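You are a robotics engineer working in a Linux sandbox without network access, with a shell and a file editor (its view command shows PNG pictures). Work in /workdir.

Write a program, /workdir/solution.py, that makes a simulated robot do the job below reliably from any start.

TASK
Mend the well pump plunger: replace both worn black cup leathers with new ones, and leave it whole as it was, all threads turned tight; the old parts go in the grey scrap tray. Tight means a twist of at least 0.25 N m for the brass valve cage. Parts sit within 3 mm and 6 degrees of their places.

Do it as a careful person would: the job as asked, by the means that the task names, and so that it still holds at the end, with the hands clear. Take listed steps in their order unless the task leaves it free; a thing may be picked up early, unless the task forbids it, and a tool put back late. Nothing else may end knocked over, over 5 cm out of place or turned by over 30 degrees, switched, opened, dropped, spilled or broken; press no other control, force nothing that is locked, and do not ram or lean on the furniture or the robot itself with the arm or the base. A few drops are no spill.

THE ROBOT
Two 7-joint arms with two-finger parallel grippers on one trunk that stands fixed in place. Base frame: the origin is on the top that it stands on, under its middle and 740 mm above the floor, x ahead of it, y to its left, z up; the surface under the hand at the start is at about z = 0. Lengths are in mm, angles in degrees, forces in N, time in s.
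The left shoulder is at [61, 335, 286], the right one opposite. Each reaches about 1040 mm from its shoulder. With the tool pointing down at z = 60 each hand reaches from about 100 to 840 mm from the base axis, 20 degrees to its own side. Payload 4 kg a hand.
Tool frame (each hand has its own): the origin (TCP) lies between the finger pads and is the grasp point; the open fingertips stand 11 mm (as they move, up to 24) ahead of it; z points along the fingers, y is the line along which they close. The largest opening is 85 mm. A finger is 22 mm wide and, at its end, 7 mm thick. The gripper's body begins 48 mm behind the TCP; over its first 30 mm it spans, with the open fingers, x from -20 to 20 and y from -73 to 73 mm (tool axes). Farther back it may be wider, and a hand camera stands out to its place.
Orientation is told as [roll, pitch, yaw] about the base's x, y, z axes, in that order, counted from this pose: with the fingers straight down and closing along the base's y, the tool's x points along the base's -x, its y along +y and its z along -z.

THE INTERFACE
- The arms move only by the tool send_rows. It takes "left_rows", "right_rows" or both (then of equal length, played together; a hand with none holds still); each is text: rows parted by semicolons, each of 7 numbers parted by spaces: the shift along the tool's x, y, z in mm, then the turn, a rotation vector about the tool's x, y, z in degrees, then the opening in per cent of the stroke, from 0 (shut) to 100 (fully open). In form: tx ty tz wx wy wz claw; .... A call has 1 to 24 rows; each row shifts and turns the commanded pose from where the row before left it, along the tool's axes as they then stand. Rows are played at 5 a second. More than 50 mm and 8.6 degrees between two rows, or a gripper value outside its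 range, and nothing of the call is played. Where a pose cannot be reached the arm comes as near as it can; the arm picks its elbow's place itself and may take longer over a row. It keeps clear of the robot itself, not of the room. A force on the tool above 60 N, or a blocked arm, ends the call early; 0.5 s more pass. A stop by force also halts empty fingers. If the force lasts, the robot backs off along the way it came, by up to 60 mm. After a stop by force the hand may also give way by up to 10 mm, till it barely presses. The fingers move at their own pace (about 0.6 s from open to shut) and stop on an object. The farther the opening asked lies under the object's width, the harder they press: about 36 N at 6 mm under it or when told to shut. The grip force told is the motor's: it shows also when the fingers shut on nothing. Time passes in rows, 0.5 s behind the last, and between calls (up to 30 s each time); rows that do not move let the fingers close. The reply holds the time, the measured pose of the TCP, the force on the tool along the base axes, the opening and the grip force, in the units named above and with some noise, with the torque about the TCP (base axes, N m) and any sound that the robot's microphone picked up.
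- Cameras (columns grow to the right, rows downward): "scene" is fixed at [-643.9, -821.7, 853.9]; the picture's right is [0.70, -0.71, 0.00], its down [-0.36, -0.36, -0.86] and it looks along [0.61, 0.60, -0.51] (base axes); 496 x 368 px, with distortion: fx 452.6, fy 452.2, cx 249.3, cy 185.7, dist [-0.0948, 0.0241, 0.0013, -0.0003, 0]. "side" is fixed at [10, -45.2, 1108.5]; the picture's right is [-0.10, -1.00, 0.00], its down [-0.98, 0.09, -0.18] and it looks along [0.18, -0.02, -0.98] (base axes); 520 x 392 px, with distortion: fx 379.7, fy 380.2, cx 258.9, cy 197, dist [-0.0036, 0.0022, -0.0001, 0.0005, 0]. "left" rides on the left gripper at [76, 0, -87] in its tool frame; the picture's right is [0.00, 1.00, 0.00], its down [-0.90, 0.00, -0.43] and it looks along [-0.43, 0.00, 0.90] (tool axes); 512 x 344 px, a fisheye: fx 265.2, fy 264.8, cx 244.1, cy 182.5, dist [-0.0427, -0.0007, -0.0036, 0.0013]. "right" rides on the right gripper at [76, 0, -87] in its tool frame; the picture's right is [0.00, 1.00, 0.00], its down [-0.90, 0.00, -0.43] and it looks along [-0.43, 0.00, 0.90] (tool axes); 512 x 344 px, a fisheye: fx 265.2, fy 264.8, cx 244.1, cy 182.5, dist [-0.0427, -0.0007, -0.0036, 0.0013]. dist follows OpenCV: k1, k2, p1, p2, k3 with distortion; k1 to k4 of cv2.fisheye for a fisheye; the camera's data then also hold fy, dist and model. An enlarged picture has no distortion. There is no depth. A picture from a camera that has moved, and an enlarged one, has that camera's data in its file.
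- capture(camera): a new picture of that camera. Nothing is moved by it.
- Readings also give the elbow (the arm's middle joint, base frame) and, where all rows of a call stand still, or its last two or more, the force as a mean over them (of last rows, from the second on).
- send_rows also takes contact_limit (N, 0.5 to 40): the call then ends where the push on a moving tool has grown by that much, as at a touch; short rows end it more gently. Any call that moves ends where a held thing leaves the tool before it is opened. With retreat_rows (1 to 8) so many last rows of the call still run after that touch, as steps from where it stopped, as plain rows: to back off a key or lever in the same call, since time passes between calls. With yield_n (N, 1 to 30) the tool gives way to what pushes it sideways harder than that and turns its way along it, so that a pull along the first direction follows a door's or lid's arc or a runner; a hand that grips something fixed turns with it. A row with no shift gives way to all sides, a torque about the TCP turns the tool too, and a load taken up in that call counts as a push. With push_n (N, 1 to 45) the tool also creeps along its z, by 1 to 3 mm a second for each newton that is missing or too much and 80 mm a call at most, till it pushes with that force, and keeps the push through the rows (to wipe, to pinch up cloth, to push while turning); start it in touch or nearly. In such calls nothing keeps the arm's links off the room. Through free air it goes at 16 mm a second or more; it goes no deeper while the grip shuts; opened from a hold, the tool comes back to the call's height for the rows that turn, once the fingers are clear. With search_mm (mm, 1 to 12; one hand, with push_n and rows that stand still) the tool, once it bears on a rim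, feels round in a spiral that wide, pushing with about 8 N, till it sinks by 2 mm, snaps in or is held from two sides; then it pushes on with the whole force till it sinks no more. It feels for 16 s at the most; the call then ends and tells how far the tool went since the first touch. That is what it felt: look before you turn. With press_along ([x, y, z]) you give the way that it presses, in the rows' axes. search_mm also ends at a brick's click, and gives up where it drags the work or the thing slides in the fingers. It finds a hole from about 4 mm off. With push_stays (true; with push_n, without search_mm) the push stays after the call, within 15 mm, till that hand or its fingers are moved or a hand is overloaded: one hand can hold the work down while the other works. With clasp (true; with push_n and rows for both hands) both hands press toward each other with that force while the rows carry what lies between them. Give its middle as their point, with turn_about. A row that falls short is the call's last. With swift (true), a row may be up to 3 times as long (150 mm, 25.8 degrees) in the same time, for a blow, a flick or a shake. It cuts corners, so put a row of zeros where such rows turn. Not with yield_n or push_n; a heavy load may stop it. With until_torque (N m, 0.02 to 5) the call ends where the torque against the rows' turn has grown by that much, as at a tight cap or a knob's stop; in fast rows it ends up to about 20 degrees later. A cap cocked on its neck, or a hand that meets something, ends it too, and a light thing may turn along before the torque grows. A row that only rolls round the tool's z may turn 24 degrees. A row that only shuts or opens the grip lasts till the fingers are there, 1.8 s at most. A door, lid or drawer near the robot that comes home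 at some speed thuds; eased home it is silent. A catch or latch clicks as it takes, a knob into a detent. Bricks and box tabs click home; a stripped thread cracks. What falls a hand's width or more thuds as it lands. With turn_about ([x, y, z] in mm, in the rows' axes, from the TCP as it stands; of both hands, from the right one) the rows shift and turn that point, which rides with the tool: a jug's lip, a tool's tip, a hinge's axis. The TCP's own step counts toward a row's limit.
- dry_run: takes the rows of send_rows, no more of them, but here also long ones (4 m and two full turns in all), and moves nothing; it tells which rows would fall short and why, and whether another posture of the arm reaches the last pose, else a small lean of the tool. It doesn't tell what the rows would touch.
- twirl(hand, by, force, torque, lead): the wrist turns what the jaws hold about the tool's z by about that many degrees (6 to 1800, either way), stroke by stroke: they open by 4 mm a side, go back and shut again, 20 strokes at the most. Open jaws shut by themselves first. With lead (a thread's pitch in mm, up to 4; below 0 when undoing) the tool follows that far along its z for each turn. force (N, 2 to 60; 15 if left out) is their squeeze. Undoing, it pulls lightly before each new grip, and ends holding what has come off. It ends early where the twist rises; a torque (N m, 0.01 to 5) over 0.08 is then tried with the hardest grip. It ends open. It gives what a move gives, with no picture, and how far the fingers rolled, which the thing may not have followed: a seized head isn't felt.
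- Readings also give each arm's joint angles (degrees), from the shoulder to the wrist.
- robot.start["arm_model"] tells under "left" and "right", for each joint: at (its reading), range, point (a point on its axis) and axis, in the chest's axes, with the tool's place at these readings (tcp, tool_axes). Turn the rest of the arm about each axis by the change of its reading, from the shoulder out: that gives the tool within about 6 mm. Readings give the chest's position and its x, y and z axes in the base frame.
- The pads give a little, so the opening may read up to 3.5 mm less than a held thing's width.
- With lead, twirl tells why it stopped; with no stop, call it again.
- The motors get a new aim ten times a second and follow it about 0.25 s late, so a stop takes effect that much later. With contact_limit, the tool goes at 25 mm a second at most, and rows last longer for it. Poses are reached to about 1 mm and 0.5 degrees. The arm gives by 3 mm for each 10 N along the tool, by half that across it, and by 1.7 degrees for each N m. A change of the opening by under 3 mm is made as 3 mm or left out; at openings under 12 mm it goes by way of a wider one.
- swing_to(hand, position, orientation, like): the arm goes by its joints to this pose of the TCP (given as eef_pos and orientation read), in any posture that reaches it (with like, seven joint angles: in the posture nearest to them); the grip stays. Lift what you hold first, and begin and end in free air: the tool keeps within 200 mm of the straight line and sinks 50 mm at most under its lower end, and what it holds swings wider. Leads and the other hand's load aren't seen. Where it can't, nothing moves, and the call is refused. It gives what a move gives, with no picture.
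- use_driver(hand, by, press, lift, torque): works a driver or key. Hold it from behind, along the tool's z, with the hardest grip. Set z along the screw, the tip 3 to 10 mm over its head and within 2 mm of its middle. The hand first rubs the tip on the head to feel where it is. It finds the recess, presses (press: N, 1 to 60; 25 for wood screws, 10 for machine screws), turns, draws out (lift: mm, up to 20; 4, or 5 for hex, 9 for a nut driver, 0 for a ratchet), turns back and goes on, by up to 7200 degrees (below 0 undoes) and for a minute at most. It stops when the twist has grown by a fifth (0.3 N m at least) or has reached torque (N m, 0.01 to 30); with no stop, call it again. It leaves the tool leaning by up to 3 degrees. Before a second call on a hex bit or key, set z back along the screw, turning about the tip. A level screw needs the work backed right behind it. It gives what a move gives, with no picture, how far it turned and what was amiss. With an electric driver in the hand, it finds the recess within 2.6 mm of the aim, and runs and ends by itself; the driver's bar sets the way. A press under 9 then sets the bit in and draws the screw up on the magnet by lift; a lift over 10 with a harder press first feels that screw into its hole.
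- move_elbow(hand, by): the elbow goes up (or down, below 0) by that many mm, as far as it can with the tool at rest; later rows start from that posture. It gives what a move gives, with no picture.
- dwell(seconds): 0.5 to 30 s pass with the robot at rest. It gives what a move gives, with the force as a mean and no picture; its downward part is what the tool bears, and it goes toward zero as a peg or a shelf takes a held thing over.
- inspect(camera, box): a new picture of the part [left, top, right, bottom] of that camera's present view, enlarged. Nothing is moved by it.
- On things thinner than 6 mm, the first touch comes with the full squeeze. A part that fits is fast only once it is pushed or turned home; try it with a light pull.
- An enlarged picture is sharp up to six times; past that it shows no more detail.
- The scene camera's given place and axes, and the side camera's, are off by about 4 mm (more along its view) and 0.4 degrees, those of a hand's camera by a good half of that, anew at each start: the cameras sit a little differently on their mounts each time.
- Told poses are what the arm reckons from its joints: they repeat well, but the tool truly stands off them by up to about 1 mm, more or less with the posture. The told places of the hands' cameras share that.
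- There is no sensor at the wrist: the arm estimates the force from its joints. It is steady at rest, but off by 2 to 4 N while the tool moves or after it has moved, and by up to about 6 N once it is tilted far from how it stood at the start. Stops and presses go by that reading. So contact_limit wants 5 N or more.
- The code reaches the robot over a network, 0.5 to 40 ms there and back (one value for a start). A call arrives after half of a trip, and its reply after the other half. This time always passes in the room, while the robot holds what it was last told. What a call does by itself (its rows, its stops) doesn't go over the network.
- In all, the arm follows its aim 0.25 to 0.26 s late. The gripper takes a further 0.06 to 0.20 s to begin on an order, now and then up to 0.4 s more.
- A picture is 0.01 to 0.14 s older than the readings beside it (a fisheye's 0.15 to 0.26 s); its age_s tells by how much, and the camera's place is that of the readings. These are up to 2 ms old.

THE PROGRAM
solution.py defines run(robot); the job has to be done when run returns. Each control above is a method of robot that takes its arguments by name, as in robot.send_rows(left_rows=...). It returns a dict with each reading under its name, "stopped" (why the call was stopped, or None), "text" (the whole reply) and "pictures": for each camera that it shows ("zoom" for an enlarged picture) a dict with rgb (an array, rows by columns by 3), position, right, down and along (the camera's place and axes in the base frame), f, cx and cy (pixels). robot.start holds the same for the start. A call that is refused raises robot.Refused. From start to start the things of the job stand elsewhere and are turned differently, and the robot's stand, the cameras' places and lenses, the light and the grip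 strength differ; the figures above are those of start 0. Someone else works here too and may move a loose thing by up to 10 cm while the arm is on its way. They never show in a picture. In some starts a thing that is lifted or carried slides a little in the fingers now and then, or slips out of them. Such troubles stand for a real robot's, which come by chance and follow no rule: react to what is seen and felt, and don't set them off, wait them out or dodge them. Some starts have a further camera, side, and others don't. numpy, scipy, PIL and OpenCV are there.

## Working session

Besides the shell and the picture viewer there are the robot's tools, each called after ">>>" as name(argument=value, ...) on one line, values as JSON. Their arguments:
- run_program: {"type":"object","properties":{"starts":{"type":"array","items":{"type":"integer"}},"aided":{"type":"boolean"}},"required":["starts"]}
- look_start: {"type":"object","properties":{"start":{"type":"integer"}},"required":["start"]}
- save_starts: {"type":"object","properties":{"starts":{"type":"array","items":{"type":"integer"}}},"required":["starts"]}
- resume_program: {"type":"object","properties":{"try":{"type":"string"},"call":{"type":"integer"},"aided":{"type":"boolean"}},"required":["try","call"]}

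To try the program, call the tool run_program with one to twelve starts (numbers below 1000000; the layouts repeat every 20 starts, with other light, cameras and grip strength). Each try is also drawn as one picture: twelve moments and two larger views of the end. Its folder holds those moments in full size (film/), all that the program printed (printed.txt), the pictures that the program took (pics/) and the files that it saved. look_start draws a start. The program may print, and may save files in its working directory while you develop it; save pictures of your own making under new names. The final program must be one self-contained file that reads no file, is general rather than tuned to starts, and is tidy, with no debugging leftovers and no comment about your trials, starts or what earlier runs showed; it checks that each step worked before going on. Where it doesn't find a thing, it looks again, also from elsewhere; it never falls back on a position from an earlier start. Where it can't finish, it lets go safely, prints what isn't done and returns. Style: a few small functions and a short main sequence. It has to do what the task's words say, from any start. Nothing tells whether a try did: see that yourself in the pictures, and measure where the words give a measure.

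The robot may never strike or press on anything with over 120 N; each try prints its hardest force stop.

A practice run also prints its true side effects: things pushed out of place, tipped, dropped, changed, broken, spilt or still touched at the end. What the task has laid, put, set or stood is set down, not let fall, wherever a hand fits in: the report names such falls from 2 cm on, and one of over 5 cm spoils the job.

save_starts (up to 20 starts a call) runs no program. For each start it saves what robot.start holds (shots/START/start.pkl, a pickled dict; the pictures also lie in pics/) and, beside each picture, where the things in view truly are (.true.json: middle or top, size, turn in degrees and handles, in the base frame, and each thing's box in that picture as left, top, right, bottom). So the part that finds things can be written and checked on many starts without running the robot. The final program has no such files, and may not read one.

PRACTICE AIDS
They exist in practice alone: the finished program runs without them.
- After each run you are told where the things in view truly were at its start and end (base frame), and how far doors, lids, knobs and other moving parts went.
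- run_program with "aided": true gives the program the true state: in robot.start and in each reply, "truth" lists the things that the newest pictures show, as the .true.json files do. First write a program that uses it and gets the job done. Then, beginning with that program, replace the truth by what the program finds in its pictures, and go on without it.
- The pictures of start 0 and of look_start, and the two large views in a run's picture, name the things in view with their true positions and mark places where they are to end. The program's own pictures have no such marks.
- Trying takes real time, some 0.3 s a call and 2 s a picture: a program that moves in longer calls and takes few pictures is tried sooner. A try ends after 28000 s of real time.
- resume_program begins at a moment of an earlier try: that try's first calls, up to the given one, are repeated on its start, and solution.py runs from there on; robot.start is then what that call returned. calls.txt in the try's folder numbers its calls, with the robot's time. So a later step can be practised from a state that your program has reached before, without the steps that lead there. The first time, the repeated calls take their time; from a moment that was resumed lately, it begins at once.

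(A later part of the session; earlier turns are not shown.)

>>> run_program(starts=[80,81,82,83,84,85,86,87,88,89])

```text
start 80: the program ran to its end; ended at 649 s after 476 calls; force stops 0; side effects: none; picture: runs/043_start80/film.png
truly, at the start (base frame, mm): new tan cup leather middle [100.0, 64.0, 9.0], turned -162.0 degrees; bronze spacer middle [210.0, -50.0, 64.0], turned -90.0 degrees; new tan cup leather middle [396.0, 136.0, 9.0], turned 112.0 degrees; brass valve cage middle [210.0, -50.0, 109.0], turned -90.0 degrees; worn black cup leather middle [210.0, -50.0, 57.0], turned -90.0 degrees; worn black cup leather middle [210.0, -50.0, 84.0], turned -90.0 degrees; well scrap top [220.0, -300.0, 4.0], turned -90.0 degrees; pump plunger leaflet middle [561.0, 25.0, 133.0], turned -95.0 degrees; grey scrap tray middle [220.0, -300.0, 17.0], turned -90.0 degrees; pump cylinder middle [610.0, 400.0, 135.0], turned -90.0 degrees
truly, at the end (base frame, mm): new tan cup leather middle [211.0, -50.0, 84.0], turned -177.0 degrees; bronze spacer middle [210.0, -50.0, 64.0], turned -75.0 degrees; new tan cup leather middle [211.0, -51.0, 56.0], turned 112.0 degrees; brass valve cage middle [210.0, -50.0, 109.0], turned 121.0 degrees; worn black cup leather middle [222.0, -336.0, 13.0], turned 104.0 degrees; worn black cup leather middle [222.0, -263.0, 13.0], turned -105.0 degrees; well scrap top [220.0, -300.0, 4.0], turned -90.0 degrees

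start 81: the program ran to its end; ended at 652 s after 472 calls; force stops 0; side effects: none; picture: runs/043_start81/film.png
truly, at the start (base frame, mm): new tan cup leather middle [303.0, 208.0, 9.0], turned 93.0 degrees; bronze spacer middle [210.0, 50.0, 64.0], turned -90.0 degrees; new tan cup leather middle [382.0, 303.0, 9.0], turned -177.0 degrees; brass valve cage middle [210.0, 50.0, 109.0], turned -90.0 degrees; worn black cup leather middle [210.0, 50.0, 57.0], turned -90.0 degrees; worn black cup leather middle [210.0, 50.0, 84.0], turned -90.0 degrees; well scrap top [220.0, -200.0, 4.0], turned -90.0 degrees; pump cylinder middle [610.0, 500.0, 135.0], turned -90.0 degrees; pump plunger leaflet middle [554.0, 176.0, 133.0], turned -93.0 degrees; grey scrap tray middle [220.0, -200.0, 17.0], turned -90.0 degrees
truly, at the end (base frame, mm): new tan cup leather middle [210.0, 50.0, 56.0], turned 78.0 degrees; bronze spacer middle [210.0, 50.0, 64.0], turned -89.0 degrees; new tan cup leather middle [210.0, 49.0, 84.0], turned 120.0 degrees; brass valve cage middle [210.0, 50.0, 109.0], turned -179.0 degrees; worn black cup leather middle [220.0, -239.0, 13.0], turned -48.0 degrees; worn black cup leather middle [220.0, -169.0, 13.0], turned -113.0 degrees; well scrap top [220.0, -200.0, 4.0], turned -90.0 degrees

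start 82: the program ran to its end; ended at 599 s after 437 calls; force stops 0; side effects: none; picture: runs/043_start82/film.png
truly, at the start (base frame, mm): new tan cup leather middle [272.0, 188.0, 9.0], turned 3.0 degrees; bronze spacer middle [260.0, 50.0, 64.0], turned -90.0 degrees; new tan cup leather middle [110.0, 65.0, 9.0], turned 27.0 degrees; brass valve cage middle [260.0, 50.0, 109.0], turned -90.0 degrees; worn black cup leather middle [260.0, 50.0, 57.0], turned -90.0 degrees; worn black cup leather middle [260.0, 50.0, 84.0], turned -90.0 degrees; well scrap top [270.0, -200.0, 4.0], turned -90.0 degrees; pump plunger leaflet middle [543.0, 147.0, 133.0], turned -105.0 degrees; pump cylinder middle [660.0, 500.0, 135.0], turned -90.0 degrees; grey scrap tray middle [270.0, -200.0, 17.0], turned -90.0 degrees
truly, at the end (base frame, mm): new tan cup leather middle [261.0, 50.0, 84.0], turned 4.0 degrees; bronze spacer middle [260.0, 51.0, 64.0], turned -18.0 degrees; new tan cup leather middle [259.0, 50.0, 56.0], turned -169.0 degrees; brass valve cage middle [260.0, 50.0, 109.0], turned 169.0 degrees; worn black cup leather middle [272.0, -234.0, 13.0], turned -46.0 degrees; worn black cup leather middle [273.0, -159.0, 13.0], turned -120.0 degrees; well scrap top [270.0, -200.0, 4.0], turned -90.0 degrees

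start 83: the program ran to its end; ended at 631 s after 465 calls; force stops 0; side effects: none; picture: runs/043_start83/film.png
truly, at the start (base frame, mm): new tan cup leather middle [190.0, 284.0, 9.0], turned 123.0 degrees; bronze spacer middle [210.0, 0.0, 64.0], turned -90.0 degrees; new tan cup leather middle [142.0, 103.0, 9.0], turned -23.0 degrees; brass valve cage middle [210.0, 0.0, 109.0], turned -90.0 degrees; worn black cup leather middle [210.0, 0.0, 57.0], turned -90.0 degrees; worn black cup leather middle [210.0, 0.0, 84.0], turned -90.0 degrees; well scrap top [220.0, -250.0, 4.0], turned -90.0 degrees; pump cylinder middle [610.0, 450.0, 135.0], turned -90.0 degrees; pump plunger leaflet middle [497.0, 118.0, 133.0], turned -90.0 degrees; grey scrap tray middle [220.0, -250.0, 17.0], turned -90.0 degrees
truly, at the end (base frame, mm): new tan cup leather middle [210.0, 0.0, 84.0], turned -133.0 degrees; bronze spacer middle [210.0, 0.0, 64.0], turned -148.0 degrees; new tan cup leather middle [210.0, 0.0, 56.0], turned 22.0 degrees; brass valve cage middle [210.0, 0.0, 109.0], turned -179.0 degrees; worn black cup leather middle [221.0, -291.0, 13.0], turned -46.0 degrees; worn black cup leather middle [222.0, -214.0, 13.0], turned -105.0 degrees; well scrap top [220.0, -250.0, 4.0], turned -90.0 degrees

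start 84: the program ran to its end; ended at 625 s after 452 calls; force stops 0; side effects: none; picture: runs/043_start84/film.png
truly, at the start (base frame, mm): new tan cup leather middle [283.0, 335.0, 9.0], turned 140.0 degrees; bronze spacer middle [210.0, 0.0, 64.0], turned -90.0 degrees; new tan cup leather middle [162.0, 219.0, 9.0], turned 127.0 degrees; brass valve cage middle [210.0, 0.0, 109.0], turned -90.0 degrees; worn black cup leather middle [210.0, 0.0, 57.0], turned -90.0 degrees; worn black cup leather middle [210.0, 0.0, 84.0], turned -90.0 degrees; well scrap top [220.0, -250.0, 4.0], turned -90.0 degrees; pump plunger leaflet middle [472.0, -95.0, 133.0], turned -91.0 degrees; pump cylinder middle [610.0, 450.0, 135.0], turned -90.0 degrees; grey scrap tray middle [220.0, -250.0, 17.0], turned -90.0 degrees
truly, at the end (base frame, mm): new tan cup leather middle [210.0, 0.0, 84.0], turned 109.0 degrees; bronze spacer middle [210.0, 0.0, 64.0], turned -148.0 degrees; new tan cup leather middle [210.0, 0.0, 56.0], turned -124.0 degrees; brass valve cage middle [210.0, 0.0, 109.0], turned 2.0 degrees; worn black cup leather middle [227.0, -277.0, 13.0], turned -48.0 degrees; worn black cup leather middle [221.0, -214.0, 13.0], turned -105.0 degrees; well scrap top [220.0, -250.0, 4.0], turned -90.0 degrees

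start 85: the program ran to its end; ended at 610 s after 441 calls; force stops 0; side effects: none; picture: runs/043_start85/film.png
truly, at the start (base frame, mm): new tan cup leather middle [279.0, 109.0, 9.0], turned 3.0 degrees; bronze spacer middle [310.0, -50.0, 64.0], turned -90.0 degrees; new tan cup leather middle [140.0, 178.0, 9.0], turned 27.0 degrees; brass valve cage middle [310.0, -50.0, 109.0], turned -90.0 degrees; worn black cup leather middle [310.0, -50.0, 57.0], turned -90.0 degrees; worn black cup leather middle [310.0, -50.0, 84.0], turned -90.0 degrees; well scrap top [320.0, -300.0, 4.0], turned -90.0 degrees; pump plunger leaflet middle [571.0, -161.0, 133.0], turned -83.0 degrees; grey scrap tray middle [320.0, -300.0, 17.0], turned -90.0 degrees; pump cylinder middle [710.0, 400.0, 135.0], turned -90.0 degrees
truly, at the end (base frame, mm): new tan cup leather middle [310.0, -50.0, 56.0], turned -87.0 degrees; bronze spacer middle [311.0, -50.0, 64.0], turned -75.0 degrees; new tan cup leather middle [311.0, -50.0, 84.0], turned -63.0 degrees; brass valve cage middle [310.0, -50.0, 109.0], turned 108.0 degrees; worn black cup leather middle [322.0, -334.0, 13.0], turned -45.0 degrees; worn black cup leather middle [321.0, -265.0, 13.0], turned -120.0 degrees; well scrap top [320.0, -300.0, 4.0], turned -90.0 degrees

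start 86: the program ran to its end; ended at 639 s after 495 calls; force stops 0; side effects: none; picture: runs/043_start86/film.png
truly, at the start (base frame, mm): new tan cup leather middle [236.0, 105.0, 9.0], turned 5.0 degrees; bronze spacer middle [210.0, -50.0, 64.0], turned -90.0 degrees; new tan cup leather middle [118.0, 66.0, 9.0], turned -47.0 degrees; brass valve cage middle [210.0, -50.0, 109.0], turned -90.0 degrees; worn black cup leather middle [210.0, -50.0, 57.0], turned -90.0 degrees; worn black cup leather middle [210.0, -50.0, 84.0], turned -90.0 degrees; well scrap top [220.0, -300.0, 4.0], turned -90.0 degrees; pump plunger leaflet middle [526.0, -34.0, 133.0], turned -90.0 degrees; pump cylinder middle [610.0, 400.0, 135.0], turned -90.0 degrees; grey scrap tray middle [220.0, -300.0, 17.0], turned -90.0 degrees
truly, at the end (base frame, mm): new tan cup leather middle [210.0, -50.0, 56.0], turned -85.0 degrees; bronze spacer middle [210.0, -49.0, 64.0], turned -120.0 degrees; new tan cup leather middle [209.0, -50.0, 84.0], turned 178.0 degrees; brass valve cage middle [210.0, -50.0, 109.0], turned 152.0 degrees; worn black cup leather middle [222.0, -335.0, 13.0], turned 104.0 degrees; worn black cup leather middle [224.0, -256.0, 13.0], turned -105.0 degrees; well scrap top [220.0, -300.0, 4.0], turned -90.0 degrees

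start 87: the program ran to its end; ended at 954 s after 592 calls; force stops 0; side effects: leanto barrel tipped; leanto barrel was pushed out of place; picture: runs/043_start87/film.png
truly, at the start (base frame, mm): new tan cup leather middle [299.0, 141.0, 9.0], turned 88.0 degrees; bronze spacer middle [210.0, 50.0, 64.0], turned -90.0 degrees; new tan cup leather middle [67.0, 218.0, 9.0], turned 104.0 degrees; brass valve cage middle [210.0, 50.0, 109.0], turned -90.0 degrees; worn black cup leather middle [210.0, 50.0, 57.0], turned -90.0 degrees; worn black cup leather middle [210.0, 50.0, 84.0], turned -90.0 degrees; well scrap top [220.0, -200.0, 4.0], turned -90.0 degrees; pump cylinder middle [610.0, 500.0, 135.0], turned -90.0 degrees; pump plunger leaflet middle [570.0, -48.0, 133.0], turned -94.0 degrees; grey scrap tray middle [220.0, -200.0, 17.0], turned -90.0 degrees
truly, at the end (base frame, mm): new tan cup leather middle [210.0, 49.0, 56.0], turned 87.0 degrees; bronze spacer middle [210.0, 49.0, 64.0], turned -90.0 degrees; new tan cup leather middle [210.0, 49.0, 84.0], turned 44.0 degrees; brass valve cage middle [210.0, 50.0, 109.0], turned 1.0 degrees; worn black cup leather middle [221.0, -240.0, 13.0], turned -46.0 degrees; worn black cup leather middle [220.0, -166.0, 13.0], turned -104.0 degrees; well scrap top [220.0, -200.0, 4.0], turned -90.0 degrees

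start 88: the program ran to its end; ended at 622 s after 439 calls; force stops 0; side effects: none; picture: runs/043_start88/film.png
truly, at the start (base frame, mm): new tan cup leather middle [439.0, 181.0, 9.0], turned 87.0 degrees; bronze spacer middle [260.0, 50.0, 64.0], turned -90.0 degrees; new tan cup leather middle [278.0, 303.0, 9.0], turned -69.0 degrees; brass valve cage middle [260.0, 50.0, 109.0], turned -90.0 degrees; worn black cup leather middle [260.0, 50.0, 57.0], turned -90.0 degrees; worn black cup leather middle [260.0, 50.0, 84.0], turned -90.0 degrees; well scrap top [270.0, -200.0, 4.0], turned -90.0 degrees; pump cylinder middle [660.0, 500.0, 135.0], turned -90.0 degrees; pump plunger leaflet middle [544.0, -82.0, 133.0], turned -89.0 degrees; grey scrap tray middle [270.0, -200.0, 17.0], turned -90.0 degrees
truly, at the end (base frame, mm): new tan cup leather middle [260.0, 50.0, 56.0], turned 88.0 degrees; bronze spacer middle [260.0, 51.0, 64.0], turned -165.0 degrees; new tan cup leather middle [261.0, 50.0, 84.0], turned -69.0 degrees; brass valve cage middle [260.0, 50.0, 109.0], turned -176.0 degrees; worn black cup leather middle [268.0, -243.0, 13.0], turned -45.0 degrees; worn black cup leather middle [276.0, -158.0, 13.0], turned -120.0 degrees; well scrap top [270.0, -200.0, 4.0], turned -90.0 degrees

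start 89: the program ran to its end; ended at 893 s after 505 calls; force stops 0; side effects: leanto barrel tipped; leanto barrel on the floor; leanto barrel was pushed out of place; picture: runs/043_start89/film.png
truly, at the start (base frame, mm): new tan cup leather middle [101.0, 115.0, 9.0], turned 85.0 degrees; bronze spacer middle [210.0, 50.0, 64.0], turned -90.0 degrees; new tan cup leather middle [181.0, 324.0, 9.0], turned 49.0 degrees; brass valve cage middle [210.0, 50.0, 109.0], turned -90.0 degrees; worn black cup leather middle [210.0, 50.0, 57.0], turned -90.0 degrees; worn black cup leather middle [210.0, 50.0, 84.0], turned -90.0 degrees; well scrap top [220.0, -200.0, 4.0], turned -90.0 degrees; pump cylinder middle [610.0, 500.0, 135.0], turned -90.0 degrees; pump plunger leaflet middle [577.0, 167.0, 133.0], turned -85.0 degrees; grey scrap tray middle [220.0, -200.0, 17.0], turned -90.0 degrees
truly, at the end (base frame, mm): new tan cup leather middle [210.0, 51.0, 57.0], turned 128.0 degrees; bronze spacer middle [210.0, 50.0, 64.0], turned -149.0 degrees; new tan cup leather middle [210.0, 49.0, 85.0], turned -167.0 degrees; brass valve cage middle [144.0, 98.0, 22.0], turned 136.0 degrees; worn black cup leather middle [219.0, -239.0, 13.0], turned -48.0 degrees; worn black cup leather middle [222.0, -163.0, 13.0], turned -104.0 degrees; well scrap top [220.0, -200.0, 4.0], turned -90.0 degrees
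The plunger is not mended: row 1 steps farther than a row can; nothing moved
```

View /workdir/runs/043_start87/film.png

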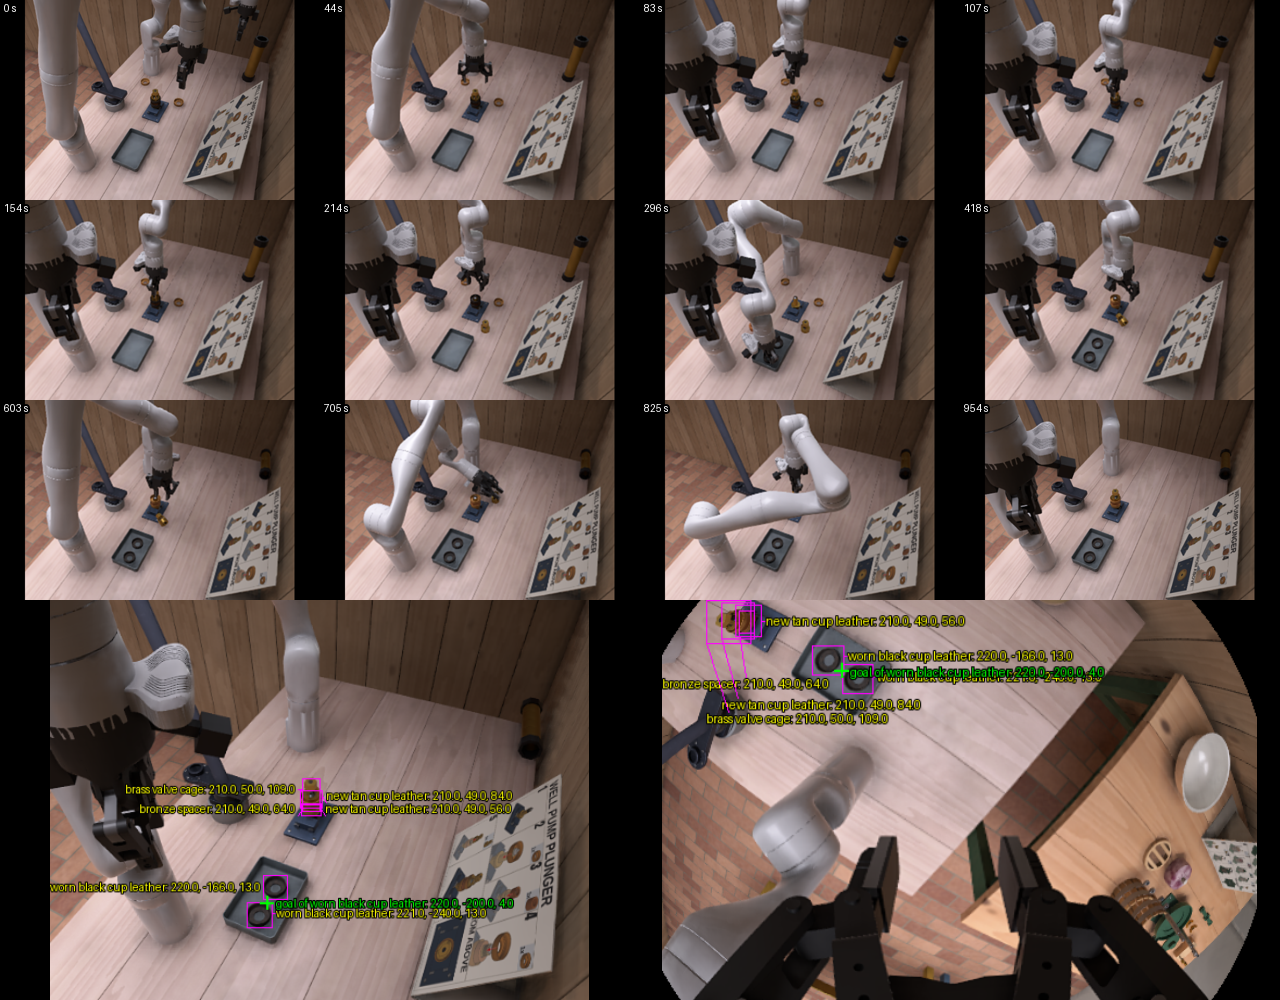

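View /workdir/runs/043_start89/film.png

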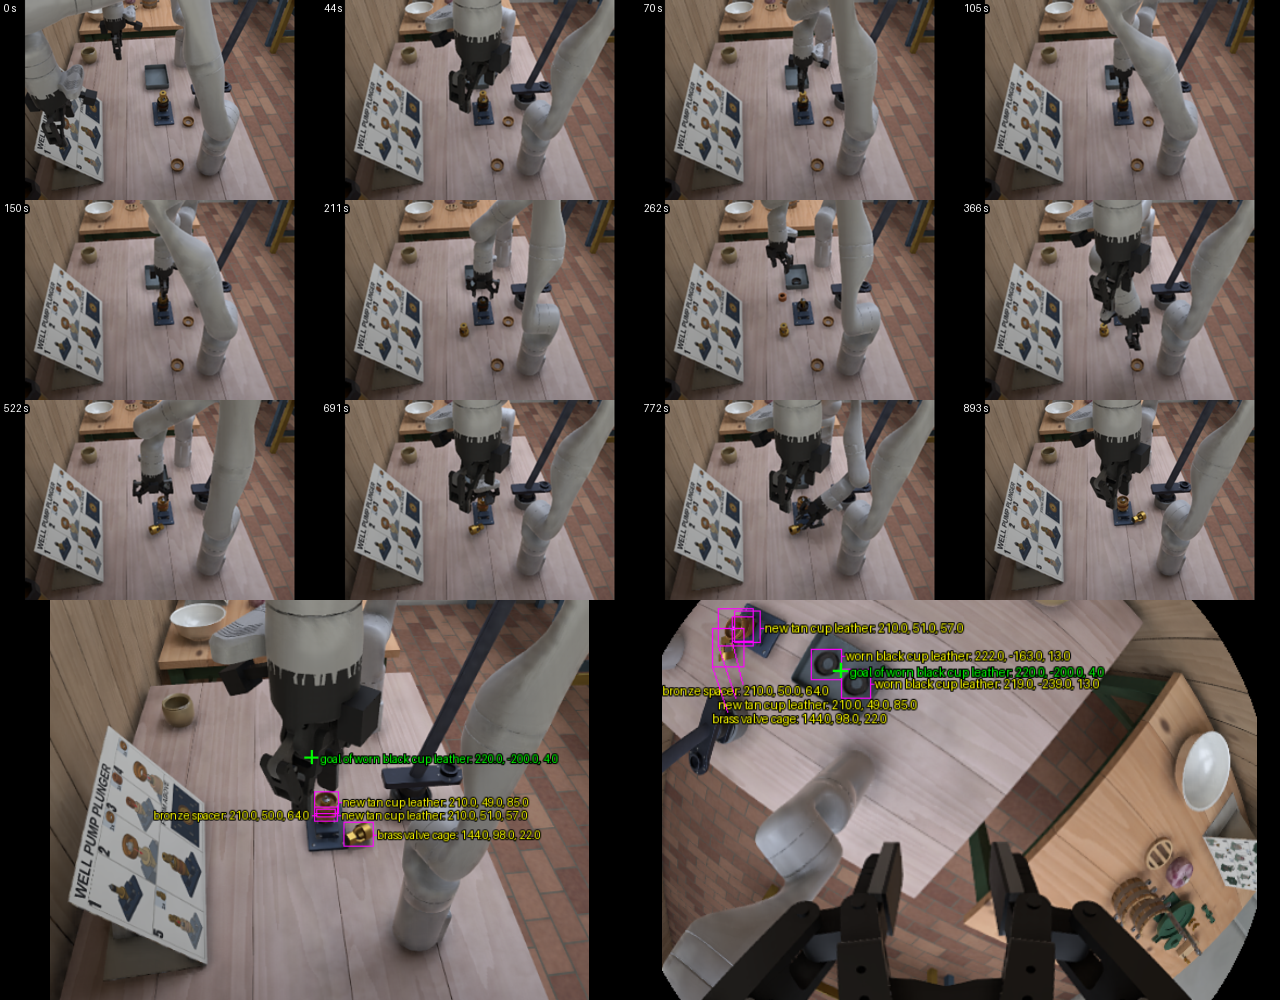

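```bash
cd /workdir; ls runs/043_start87 ; head -5 runs/043_start87/calls.txt | cut -c1-400; wc -l runs/043_start87/calls.txt; grep -n -E 'swing|capture' runs/043_start87/calls.txt | cut -c1-220
```

```text
calls.txt
film
film.png
pics
printed.txt
solution.py
1 0.1 s capture
2 0.1 s capture
3 1.1 s send_rows
4 5.5 s swing_to
5 6.5 s send_rows
592 runs/043_start87/calls.txt
1:1 0.1 s capture
2:2 0.1 s capture
4:4 5.5 s swing_to
6:6 18.2 s swing_to
7:7 21.8 s swing_to
10:10 23.6 s capture
15:15 27.2 s capture
28:28 51.0 s swing_to
29:29 54.6 s swing_to
32:32 56.4 s capture
37:37 59.7 s capture
161:161 227.1 s capture
209:209 286.4 s capture
311:311 403.8 s capture
329:329 448.2 s capture
345:345 489.8 s swing_to
346:346 493.5 s swing_to
349:349 495.3 s capture
369:369 549.3 s swing_to
371:371 553.7 s swing_to
372:372 557.3 s swing_to
375:375 560.3 s capture
380:380 576.9 s swing_to
381:381 580.5 s swing_to
384:384 583.4 s capture
408:408 650.1 s capture
441:441 713.4 s capture
592:592 954.0 s swing_to
```

```bash
cd /workdir; ls runs/043_start87/pics | sed -n 1,200p | tr '\n' ' '; echo; cat dev/resumed.py; cat mont.py; cat dev/main.py dev/log.py > solution.py
```

```text
000_left.json 000_left.png 000_right.json 000_right.png 000_scene.json 000_scene.png 000_side.json 000_side.png 001_right.json 001_right.png 002_left.json 002_left.png 013_right.json 013_right.png 015_zoom.json 015_zoom.png 018_right.json 018_right.png 021_zoom.json 021_zoom.png 024_zoom.json 024_zoom.png 028_zoom.json 028_zoom.png 032_zoom.json 032_zoom.png 040_left.json 040_left.png 042_zoom.json 042_zoom.png 045_left.json 045_left.png 047_zoom.json 047_zoom.png 051_zoom.json 051_zoom.png 055_zoom.json 055_zoom.png 059_zoom.json 059_zoom.png 062_zoom.json 062_zoom.png 075_zoom.json 075_zoom.png 084_zoom.json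 084_zoom.png 094_zoom.json 094_zoom.png 103_zoom.json 103_zoom.png 113_zoom.json 113_zoom.png 122_zoom.json 122_zoom.png 132_zoom.json 132_zoom.png 143_zoom.json 143_zoom.png 153_zoom.json 153_zoom.png 164_zoom.json 164_zoom.png 174_zoom.json 174_zoom.png 180_zoom.json 180_zoom.png 190_left.json 190_left.png 193_zoom.json 193_zoom.png 203_zoom.json 203_zoom.png 208_zoom.json 208_zoom.png 217_zoom.json 217_zoom.png 227_zoom.json 227_zoom.png 232_zoom.json 232_zoom.png 242_left.json 242_left.png 245_zoom.json 245_zoom.png 255_zoom.json 255_zoom.png 260_zoom.json 260_zoom.png 263_zoom.json 263_zoom.png 271_zoom.json 271_zoom.png 281_zoom.json 281_zoom.png 287_zoom.json 287_zoom.png 290_zoom.json 290_zoom.png 297_zoom.json 297_zoom.png 308_zoom.json 308_zoom.png 313_zoom.json 313_zoom.png 316_zoom.json 316_zoom.png 324_zoom.json 324_zoom.png 332_zoom.json 332_zoom.png 338_zoom.json 338_zoom.png 341_zoom.json 341_zoom.png 350_left.json 350_left.png 354_zoom.json 354_zoom.png 360_zoom.json 360_zoom.png 365_zoom.json 365_zoom.png 370_left.json 370_left.png 372_zoom.json 372_zoom.png 376_zoom.json 376_zoom.png 381_zoom.json 381_zoom.png 391_right.json 391_right.png 395_zoom.json 395_zoom.png 401_zoom.json 401_zoom.png 406_zoom.json 406_zoom.png 419_left.json 419_left.png 429_right.json 429_right.png 433_zoom.json 433_zoom.png 439_zoom.json 439_zoom.png 451_zoom.json 451_zoom.png 455_right.json 455_right.png 457_zoom.json 457_zoom.png 459_zoom.json 459_zoom.png 463_zoom.json 463_zoom.png 469_zoom.json 469_zoom.png 486_zoom.json 486_zoom.png 490_right.json 490_right.png 492_zoom.json 492_zoom.png 496_zoom.json 496_zoom.png 499_zoom.json 499_zoom.png 506_zoom.json 506_zoom.png 513_zoom.json 513_zoom.png 525_zoom.json 525_zoom.png 534_zoom.json 534_zoom.png 544_zoom.json 544_zoom.png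 553_zoom.json 553_zoom.png 562_zoom.json 562_zoom.png 572_zoom.json 572_zoom.png 581_zoom.json 581_zoom.png 592_zoom.json 592_zoom.png 602_zoom.json 602_zoom.png 612_zoom.json 612_zoom.png 636_zoom.json 636_zoom.png 640_zoom.json 640_zoom.png 642_zoom.json 642_zoom.png 644_zoom.json 644_zoom.png 


# ================= development: set the bench up at a resumed moment
import os,pickle
STATES={'013_start44': {'call': 133, 'hand': 'l', 't': 185.9, 'cal': [[[210.29, 0.0], [-1.17, 0.46, 0.47], [0.15, 0.12, 4.93]], [[209.64, -0.28], [-1.13, -1.01, 0.0], [0.16, 0.1, 4.67]]], 'vise': [[211.2, 1.9, 8.0], -0.0], 'tray': [[221.9, -248.5, 33.0], 0.1], 'new': [[[282.2, 332.7, 17.0], -0.0], [[160.9, 216.3, 17.0], -0.0]]}, '013_start49': {'call': 134, 'hand': 'l', 't': 182.1, 'cal': [[[210.23, 49.88], [2.27, 2.41, -0.87], [0.16, 0.1, 5.31]], [[209.74, 49.92], [0.14, -0.73, 5.56], [0.2, 0.14, 5.16]]], 'vise': [[206.2, 49.4, 8.0], -0.0], 'tray': [[217.0, -200.9, 33.0], -0.0], 'new': [[[98.2, 116.4, 17.0], -0.0], [[177.8, 327.8, 17.0], -0.0]]}, '013_start50': {'call': 135, 'hand': 'l', 't': 192.3, 'cal': [[[210.92, -48.91], [0.29, -0.03, 1.41], [0.22, 0.11, 5.03]], [[210.07, -50.53], [-1.93, 0.5, 1.97], [0.17, 0.1, 5.05]]], 'vise': [[210.6, -47.5, 8.0], -0.0], 'tray': [[222.0, -299.1, 33.0], -0.0], 'new': [[[121.2, -17.0, 17.0], -0.0], [[173.5, 126.7, 17.0], -0.0]]}, '013_start51': {'call': 135, 'hand': 'l', 't': 187.9, 'cal': [[[310.29, 100.04], [1.84, 1.05, -2.53], [0.13, 0.04, 5.0]], [[310.09, 99.5], [0.33, 1.14, -1.63], [0.16, 0.07, 4.83]]], 'vise': [[308.8, 97.5, 8.0], -0.0], 'tray': [[319.5, -151.9, 33.0], 0.1], 'new': [[[392.9, 364.6, 17.0], -0.0], [[284.1, 238.5, 17.0], -0.0]]}, '013_start52': {'call': 133, 'hand': 'l', 't': 185.4, 'cal': [[[310.23, -0.02], [-0.08, 0.03, 2.31], [0.16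, 0.06, 4.87]], [[310.35, 0.48], [2.21, -0.25, -4.06], [0.14, 0.06, 4.96]]], 'vise': [[309.4, 1.2, 8.0], -0.0], 'tray': [[321.6, -250.4, 33.0], -0.0], 'new': [[[213.4, -22.4, 17.0], -0.0], [[369.5, 378.0, 17.0], -0.0]]}, '013_start53': {'call': 135, 'hand': 'l', 't': 180.9, 'cal': [[[260.0, -0.02], [0.65, -0.82, -1.75], [0.14, 0.04, 5.09]], [[260.13, 0.39], [-3.68, -0.43, 0.5], [0.15, 0.06, 5.02]]], 'vise': [[261.2, 0.6, 8.0], -0.0], 'tray': [[271.4, -249.1, 33.0], -0.0], 'new': [[[308.2, 134.3, 17.0], -0.0], [[167.8, 242.3, 17.0], -0.0]]}, '013_start54': {'call': 134, 'hand': 'l', 't': 182.6, 'cal': [[[160.11, 50.47], [0.33, 2.42, 0.28], [0.17, 0.07, 4.98]], [[160.25, 50.26], [0.62, -1.63, 2.22], [0.19, 0.09, 5.06]]], 'vise': [[157.5, 51.2, 8.0], -0.0], 'tray': [[167.9, -199.0, 33.0], 0.1], 'new': [[[196.6, 182.6, 17.0], -0.0], [[247.8, 302.0, 17.0], -0.0]]}, '013_start55': {'call': 134, 'hand': 'l', 't': 191.6, 'cal': [[[160.1, 49.44], [1.13, 1.08, -3.12], [0.22, 0.08, 4.99]], [[159.59, 48.47], [-0.89, 1.13, -1.15], [0.2, 0.08, 5.0]]], 'vise': [[158.1, 48.8, 8.0], -0.0], 'tray': [[168.5, -200.8, 33.0], 0.5], 'new': [[[183.9, 252.4, 17.0], -0.0], [[9.3, 105.7, 17.0], -0.0]]}, '013_start56': {'call': 135, 'hand': 'l', 't': 192.2, 'cal': [[[309.79, -100.33], [-2.24, 0.81, 1.06], [0.2, 0.11, 5.02]], [[310.46, -100.52], [-0.31, -0.3, -0.81], [0.22, 0.13, 4.77]]], 'vise': [[306.9, -96.9, 8.0], -0.0], 'tray': [[319.1, -348.6, 33.0], -0.0], 'new': [[[276.1, 32.9, 17.0], -0.0], [[312.6, 124.9, 17.0], -0.0]]}, '013_start57': {'call': 134, 'hand': 'l', 't': 185.3, 'cal': [[[310.22, 50.15], [-0.53, 2.58, -1.27], [0.16, 0.09, 4.88]], [[309.26, 50.18], [-2.11, -2.3, 4.4], [0.19, 0.11, 4.83]]], 'vise': [[305.6, 51.9, 8.0], -0.5], 'tray': [[318.5, -198.4, 33.0], 0.1], 'new': [[[417.5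, 354.6, 17.0], -0.0], [[260.1, 224.1, 17.0], -0.0]]}, '013_start58': {'call': 133, 'hand': 'l', 't': 188.9, 'cal': [[[160.33, 49.47], [-2.51, -1.92, 2.92], [0.08, 0.0, 5.26]], [[160.9, 49.95], [-1.06, -1.1, -1.28], [0.07, -0.02, 5.01]]], 'vise': [[160.6, 52.5, 8.0], -0.0], 'tray': [[171.6, -198.9, 33.0], -0.0], 'new': [[[137.1, 158.1, 17.0], -0.0], [[182.0, 273.2, 17.0], -0.0]]}, '013_start59': {'call': 143, 'hand': 'l', 't': 192.9, 'cal': [[[309.84, -0.47], [0.54, -0.05, 1.56], [0.13, 0.03, 5.1]], [[309.99, 0.75], [0.18, 1.44, 0.44], [0.14, 0.06, 5.12]]], 'vise': [[308.1, -1.2, 8.0], -0.0], 'tray': [[321.6, -252.8, 33.0], 0.4], 'new': [[[203.0, -33.8, 17.0], -0.0], [[224.6, 210.4, 17.0], -0.0]]}}
ARM={'left': {'point': [[60.0, 330.0, -128.3], [61.4, 335.2, 0.0], [96.2, 332.5, 207.6], [125.2, 318.7, 415.6], [279.3, 180.0, 392.8], [359.5, 111.9, 381.0], [359.4, 111.7, 213.5]]}, 'right': {'point': [[60.0, -330.0, -128.3], [56.3, -333.9, 0.0], [124.5, -406.7, 185.4], [194.1, -470.0, 373.7], [366.7, -353.0, 371.0], [455.9, -295.9, 368.2], [455.9, -295.7, 200.7]]}}
NAMES={'valve cage':'brass valve cage','spacer':'bronze spacer','worn leather':'worn black cup leather','new leather':'new tan cup leather'}
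rng=np.random.default_rng(int.from_bytes(os.urandom(4),'little'))
def resumed(robot):
    st=robot.start; p=np.array(st['left_eef_pos'])
    s=min(STATES.values(),key=lambda s:abs(s['t']-st['t'])+apart(s['vise'][0],p))
    st.setdefault('arm_model',ARM)
    b=Bench(robot)
    for h,c in zip(b.hands,s['cal']): h.stem,h.mount_error,h.table_tint=map(np.array,c)
    b.hand=h=b.hands[1]; h.claw=17
    for t,(top,yaw) in zip([b.vise,b.tray,*b.new],[s['vise'],s['tray'],*s['new']]): t.top,t.axes,t.lost=np.array(top,float),turn('z',yaw),False
    b.vise.top[:2]=h.stem
    for part in b.cage,b.spacer,*b.old: part.top,part.lost=np.array([*h.stem,part.seat]),False
    b.hold=planned_hold(b.cage,0); b.held=b.cage; b.cage.lost=True; b.held_pose(b.cage)
    return b
def drop(b,part,far=60):
    h=b.hand; d=rng.uniform(8,far); a=rng.uniform(0,360)
    pose=b.best_pose(h,np.array([*h.stem,part.seat]),b.hold,part.kind.width+8) if apart(h.p,h.stem)>20 else (h.p,h.aimed)
    h.go(np.array([*pose[0][:2],h.p[2]])+d*turn('z',a)[:,0],pose[1],step=25)
    claw=h.claw; h.grip(part.kind.width+10); b.held_pose(part); h.rise(h.p[2]+40); h.grip(claw)
    return d,a
import sys
from PIL import Image
def mont(files,out,cols=2,scale=1.0):
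    ims=[Image.open(f).convert('RGB') for f in files]
    ims=[i.resize((int(i.width*scale),int(i.height*scale)),Image.LANCZOS) for i in ims]
    w=max(i.width for i in ims);h=max(i.height for i in ims)
    rows=(len(ims)+cols-1)//cols
    m=Image.new('RGB',(cols*w,rows*h))
    for k,i in enumerate(ims): m.paste(i,((k%cols)*w,(k//cols)*h))
    m.save(out)
if __name__=='__main__':
    mont(sys.argv[4:],sys.argv[1],int(sys.argv[2]),float(sys.argv[3]))
```

>>> run_program(starts=[87,89], aided=true)

```text
start 87: the program ran to its end; ended at 601 s after 434 calls; force stops 0; side effects: none; picture: runs/044_start87/film.png
truly, at the start (base frame, mm): new tan cup leather middle [299.0, 141.0, 9.0], turned 88.0 degrees; bronze spacer middle [210.0, 50.0, 64.0], turned -90.0 degrees; new tan cup leather middle [67.0, 218.0, 9.0], turned 104.0 degrees; brass valve cage middle [210.0, 50.0, 109.0], turned -90.0 degrees; worn black cup leather middle [210.0, 50.0, 57.0], turned -90.0 degrees; worn black cup leather middle [210.0, 50.0, 84.0], turned -90.0 degrees; well scrap top [220.0, -200.0, 4.0], turned -90.0 degrees; pump cylinder middle [610.0, 500.0, 135.0], turned -90.0 degrees; pump plunger leaflet middle [570.0, -48.0, 133.0], turned -94.0 degrees; grey scrap tray middle [220.0, -200.0, 17.0], turned -90.0 degrees
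truly, at the end (base frame, mm): new tan cup leather middle [210.0, 49.0, 56.0], turned 88.0 degrees; bronze spacer middle [210.0, 50.0, 64.0], turned -91.0 degrees; new tan cup leather middle [210.0, 49.0, 84.0], turned 44.0 degrees; brass valve cage middle [210.0, 50.0, 109.0], turned 154.0 degrees; worn black cup leather middle [221.0, -241.0, 13.0], turned -46.0 degrees; worn black cup leather middle [224.0, -162.0, 13.0], turned -105.0 degrees; well scrap top [220.0, -200.0, 4.0], turned -90.0 degrees

start 89: the program ran to its end; ended at 707 s after 521 calls; force stops 0; side effects: none; picture: runs/044_start89/film.png
truly, at the start (base frame, mm): new tan cup leather middle [101.0, 115.0, 9.0], turned 85.0 degrees; bronze spacer middle [210.0, 50.0, 64.0], turned -90.0 degrees; new tan cup leather middle [181.0, 324.0, 9.0], turned 49.0 degrees; brass valve cage middle [210.0, 50.0, 109.0], turned -90.0 degrees; worn black cup leather middle [210.0, 50.0, 57.0], turned -90.0 degrees; worn black cup leather middle [210.0, 50.0, 84.0], turned -90.0 degrees; well scrap top [220.0, -200.0, 4.0], turned -90.0 degrees; pump cylinder middle [610.0, 500.0, 135.0], turned -90.0 degrees; pump plunger leaflet middle [577.0, 167.0, 133.0], turned -85.0 degrees; grey scrap tray middle [220.0, -200.0, 17.0], turned -90.0 degrees
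truly, at the end (base frame, mm): new tan cup leather middle [210.0, 50.0, 56.0], turned 132.0 degrees; bronze spacer middle [210.0, 51.0, 64.0], turned -148.0 degrees; new tan cup leather middle [210.0, 49.0, 84.0], turned -176.0 degrees; brass valve cage middle [210.0, 50.0, 109.0], turned -178.0 degrees; worn black cup leather middle [227.0, -228.0, 13.0], turned -46.0 degrees; worn black cup leather middle [222.0, -164.0, 13.0], turned -104.0 degrees; well scrap top [220.0, -200.0, 4.0], turned -90.0 degrees
```

```bash
cd /workdir; P=runs/043_start87/pics; python3 mont.py /tmp/m87.png 4 0.62 $P/{338_zoom,341_zoom,350_left,354_zoom,360_zoom,365_zoom,370_left,372_zoom,376_zoom,381_zoom,391_right,395_zoom,401_zoom,406_zoom,419_left,429_right,433_zoom,439_zoom,451_zoom,455_right,457_zoom,459_zoom,463_zoom,469_zoom}.png; sed -n 296,445p runs/043_start87/calls.txt | tr '\n' ';'; echo; ls runs/043_start89/pics | grep png | sed -n '58,200p' | tr '\n' ' '
```

```text
296 388.6 s send_rows;297 390.3 s send_rows;298 391.3 s dwell;299 391.3 s inspect;300 392.5 s send_rows;301 393.5 s dwell;302 393.6 s inspect;303 395.1 s send_rows;304 396.5 s send_rows;305 397.4 s send_rows;306 399.0 s send_rows;307 400.1 s send_rows;308 401.6 s send_rows;309 402.7 s send_rows;310 403.8 s dwell;311 403.8 s capture;312 406.2 s send_rows;313 407.1 s send_rows;314 408.1 s dwell;315 408.2 s inspect;316 417.6 s send_rows;317 418.4 s send_rows;318 419.3 s send_rows;319 420.3 s dwell;320 420.4 s inspect;321 431.2 s send_rows;322 432.2 s send_rows;323 433.1 s send_rows;324 434.1 s dwell;325 434.2 s inspect;326 445.1 s send_rows;327 447.2 s send_rows;328 448.2 s dwell;329 448.2 s capture;330 449.6 s dwell;331 449.6 s inspect;332 452.2 s send_rows;333 453.2 s send_rows;334 454.2 s dwell;335 454.2 s inspect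;336 464.3 s send_rows;337 465.1 s send_rows;338 466.0 s send_rows;339 467.0 s dwell;340 467.1 s inspect;341 478.4 s send_rows;342 480.9 s send_rows;343 483.6 s send_rows;344 484.4 s send_rows;345 489.8 s swing_to;346 493.5 s swing_to;347 494.2 s send_rows;348 495.3 s dwell;349 495.3 s capture;350 497.9 s send_rows;351 498.8 s send_rows;352 499.9 s dwell;353 499.9 s inspect;354 511.0 s send_rows;355 511.8 s send_rows;356 512.8 s send_rows;357 513.8 s dwell;358 513.8 s inspect;359 524.7 s send_rows;360 527.4 s send_rows;361 528.3 s send_rows;362 529.4 s dwell;363 529.4 s inspect;364 541.6 s send_rows;365 542.8 s send_rows;366 543.7 s send_rows;367 544.6 s send_rows;368 548.1 s send_rows;369 549.3 s swing_to;370 550.1 s send_rows;371 553.7 s swing_to;372 557.3 s swing_to;373 559.2 s send_rows;374 560.2 s dwell;375 560.3 s capture;376 564.7 s send_rows;377 566.3 s send_rows;378 571.0 s send_rows;379 572.5 s send_rows;380 576.9 s swing_to;381 580.5 s swing_to;382 582.4 s send_rows;383 583.4 s dwell;384 583.4 s capture;385 587.3 s send_rows;386 588.3 s send_rows;387 589.3 s dwell;388 589.3 s inspect;389 602.6 s send_rows;390 604.9 s send_rows;391 606.0 s send_rows;392 607.1 s dwell;393 607.1 s inspect;394 619.3 s send_rows;395 620.6 s send_rows;396 622.0 s send_rows;397 622.9 s send_rows;398 625.0 s send_rows;399 626.0 s send_rows;400 627.4 s send_rows;401 632.7 s send_rows;402 633.9 s send_rows;403 634.9 s dwell;404 634.9 s inspect;405 644.9 s send_rows;406 649.1 s send_rows;407 650.1 s dwell;408 650.1 s capture;409 651.1 s dwell;410 651.2 s inspect;411 653.0 s dwell;412 653.0 s inspect;413 654.7 s send_rows;414 655.6 s send_rows;415 656.6 s dwell;416 656.6 s inspect;417 669.2 s send_rows;418 673.1 s send_rows;419 674.3 s send_rows;420 675.3 s dwell;421 675.3 s inspect;422 685.1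 s send_rows;423 686.4 s send_rows;424 687.8 s send_rows;425 688.7 s send_rows;426 690.8 s send_rows;427 691.7 s send_rows;428 697.2 s send_rows;429 698.5 s send_rows;430 700.0 s send_rows;431 701.3 s send_rows;432 702.7 s send_rows;433 704.2 s send_rows;434 705.3 s send_rows;435 706.5 s send_rows;436 707.5 s dwell;437 707.5 s inspect;438 709.2 s send_rows;439 712.3 s send_rows;440 713.3 s dwell;441 713.4 s capture;442 714.8 s dwell;443 714.8 s inspect;444 716.8 s send_rows;445 717.7 s send_rows;
354_right.png 356_zoom.png 358_zoom.png 360_zoom.png 364_zoom.png 370_zoom.png 375_zoom.png 380_right.png 384_zoom.png 389_zoom.png 397_left.png 401_zoom.png 407_zoom.png 417_right.png 421_zoom.png 426_zoom.png 432_zoom.png 437_zoom.png 445_left.png 447_zoom.png 451_zoom.png 456_zoom.png 466_right.png 468_zoom.png 472_zoom.png 478_zoom.png 485_left.png 489_zoom.png 495_zoom.png 503_zoom.png 516_zoom.png 520_right.png 522_zoom.png 526_zoom.png 538_zoom.png 547_zoom.png 
```

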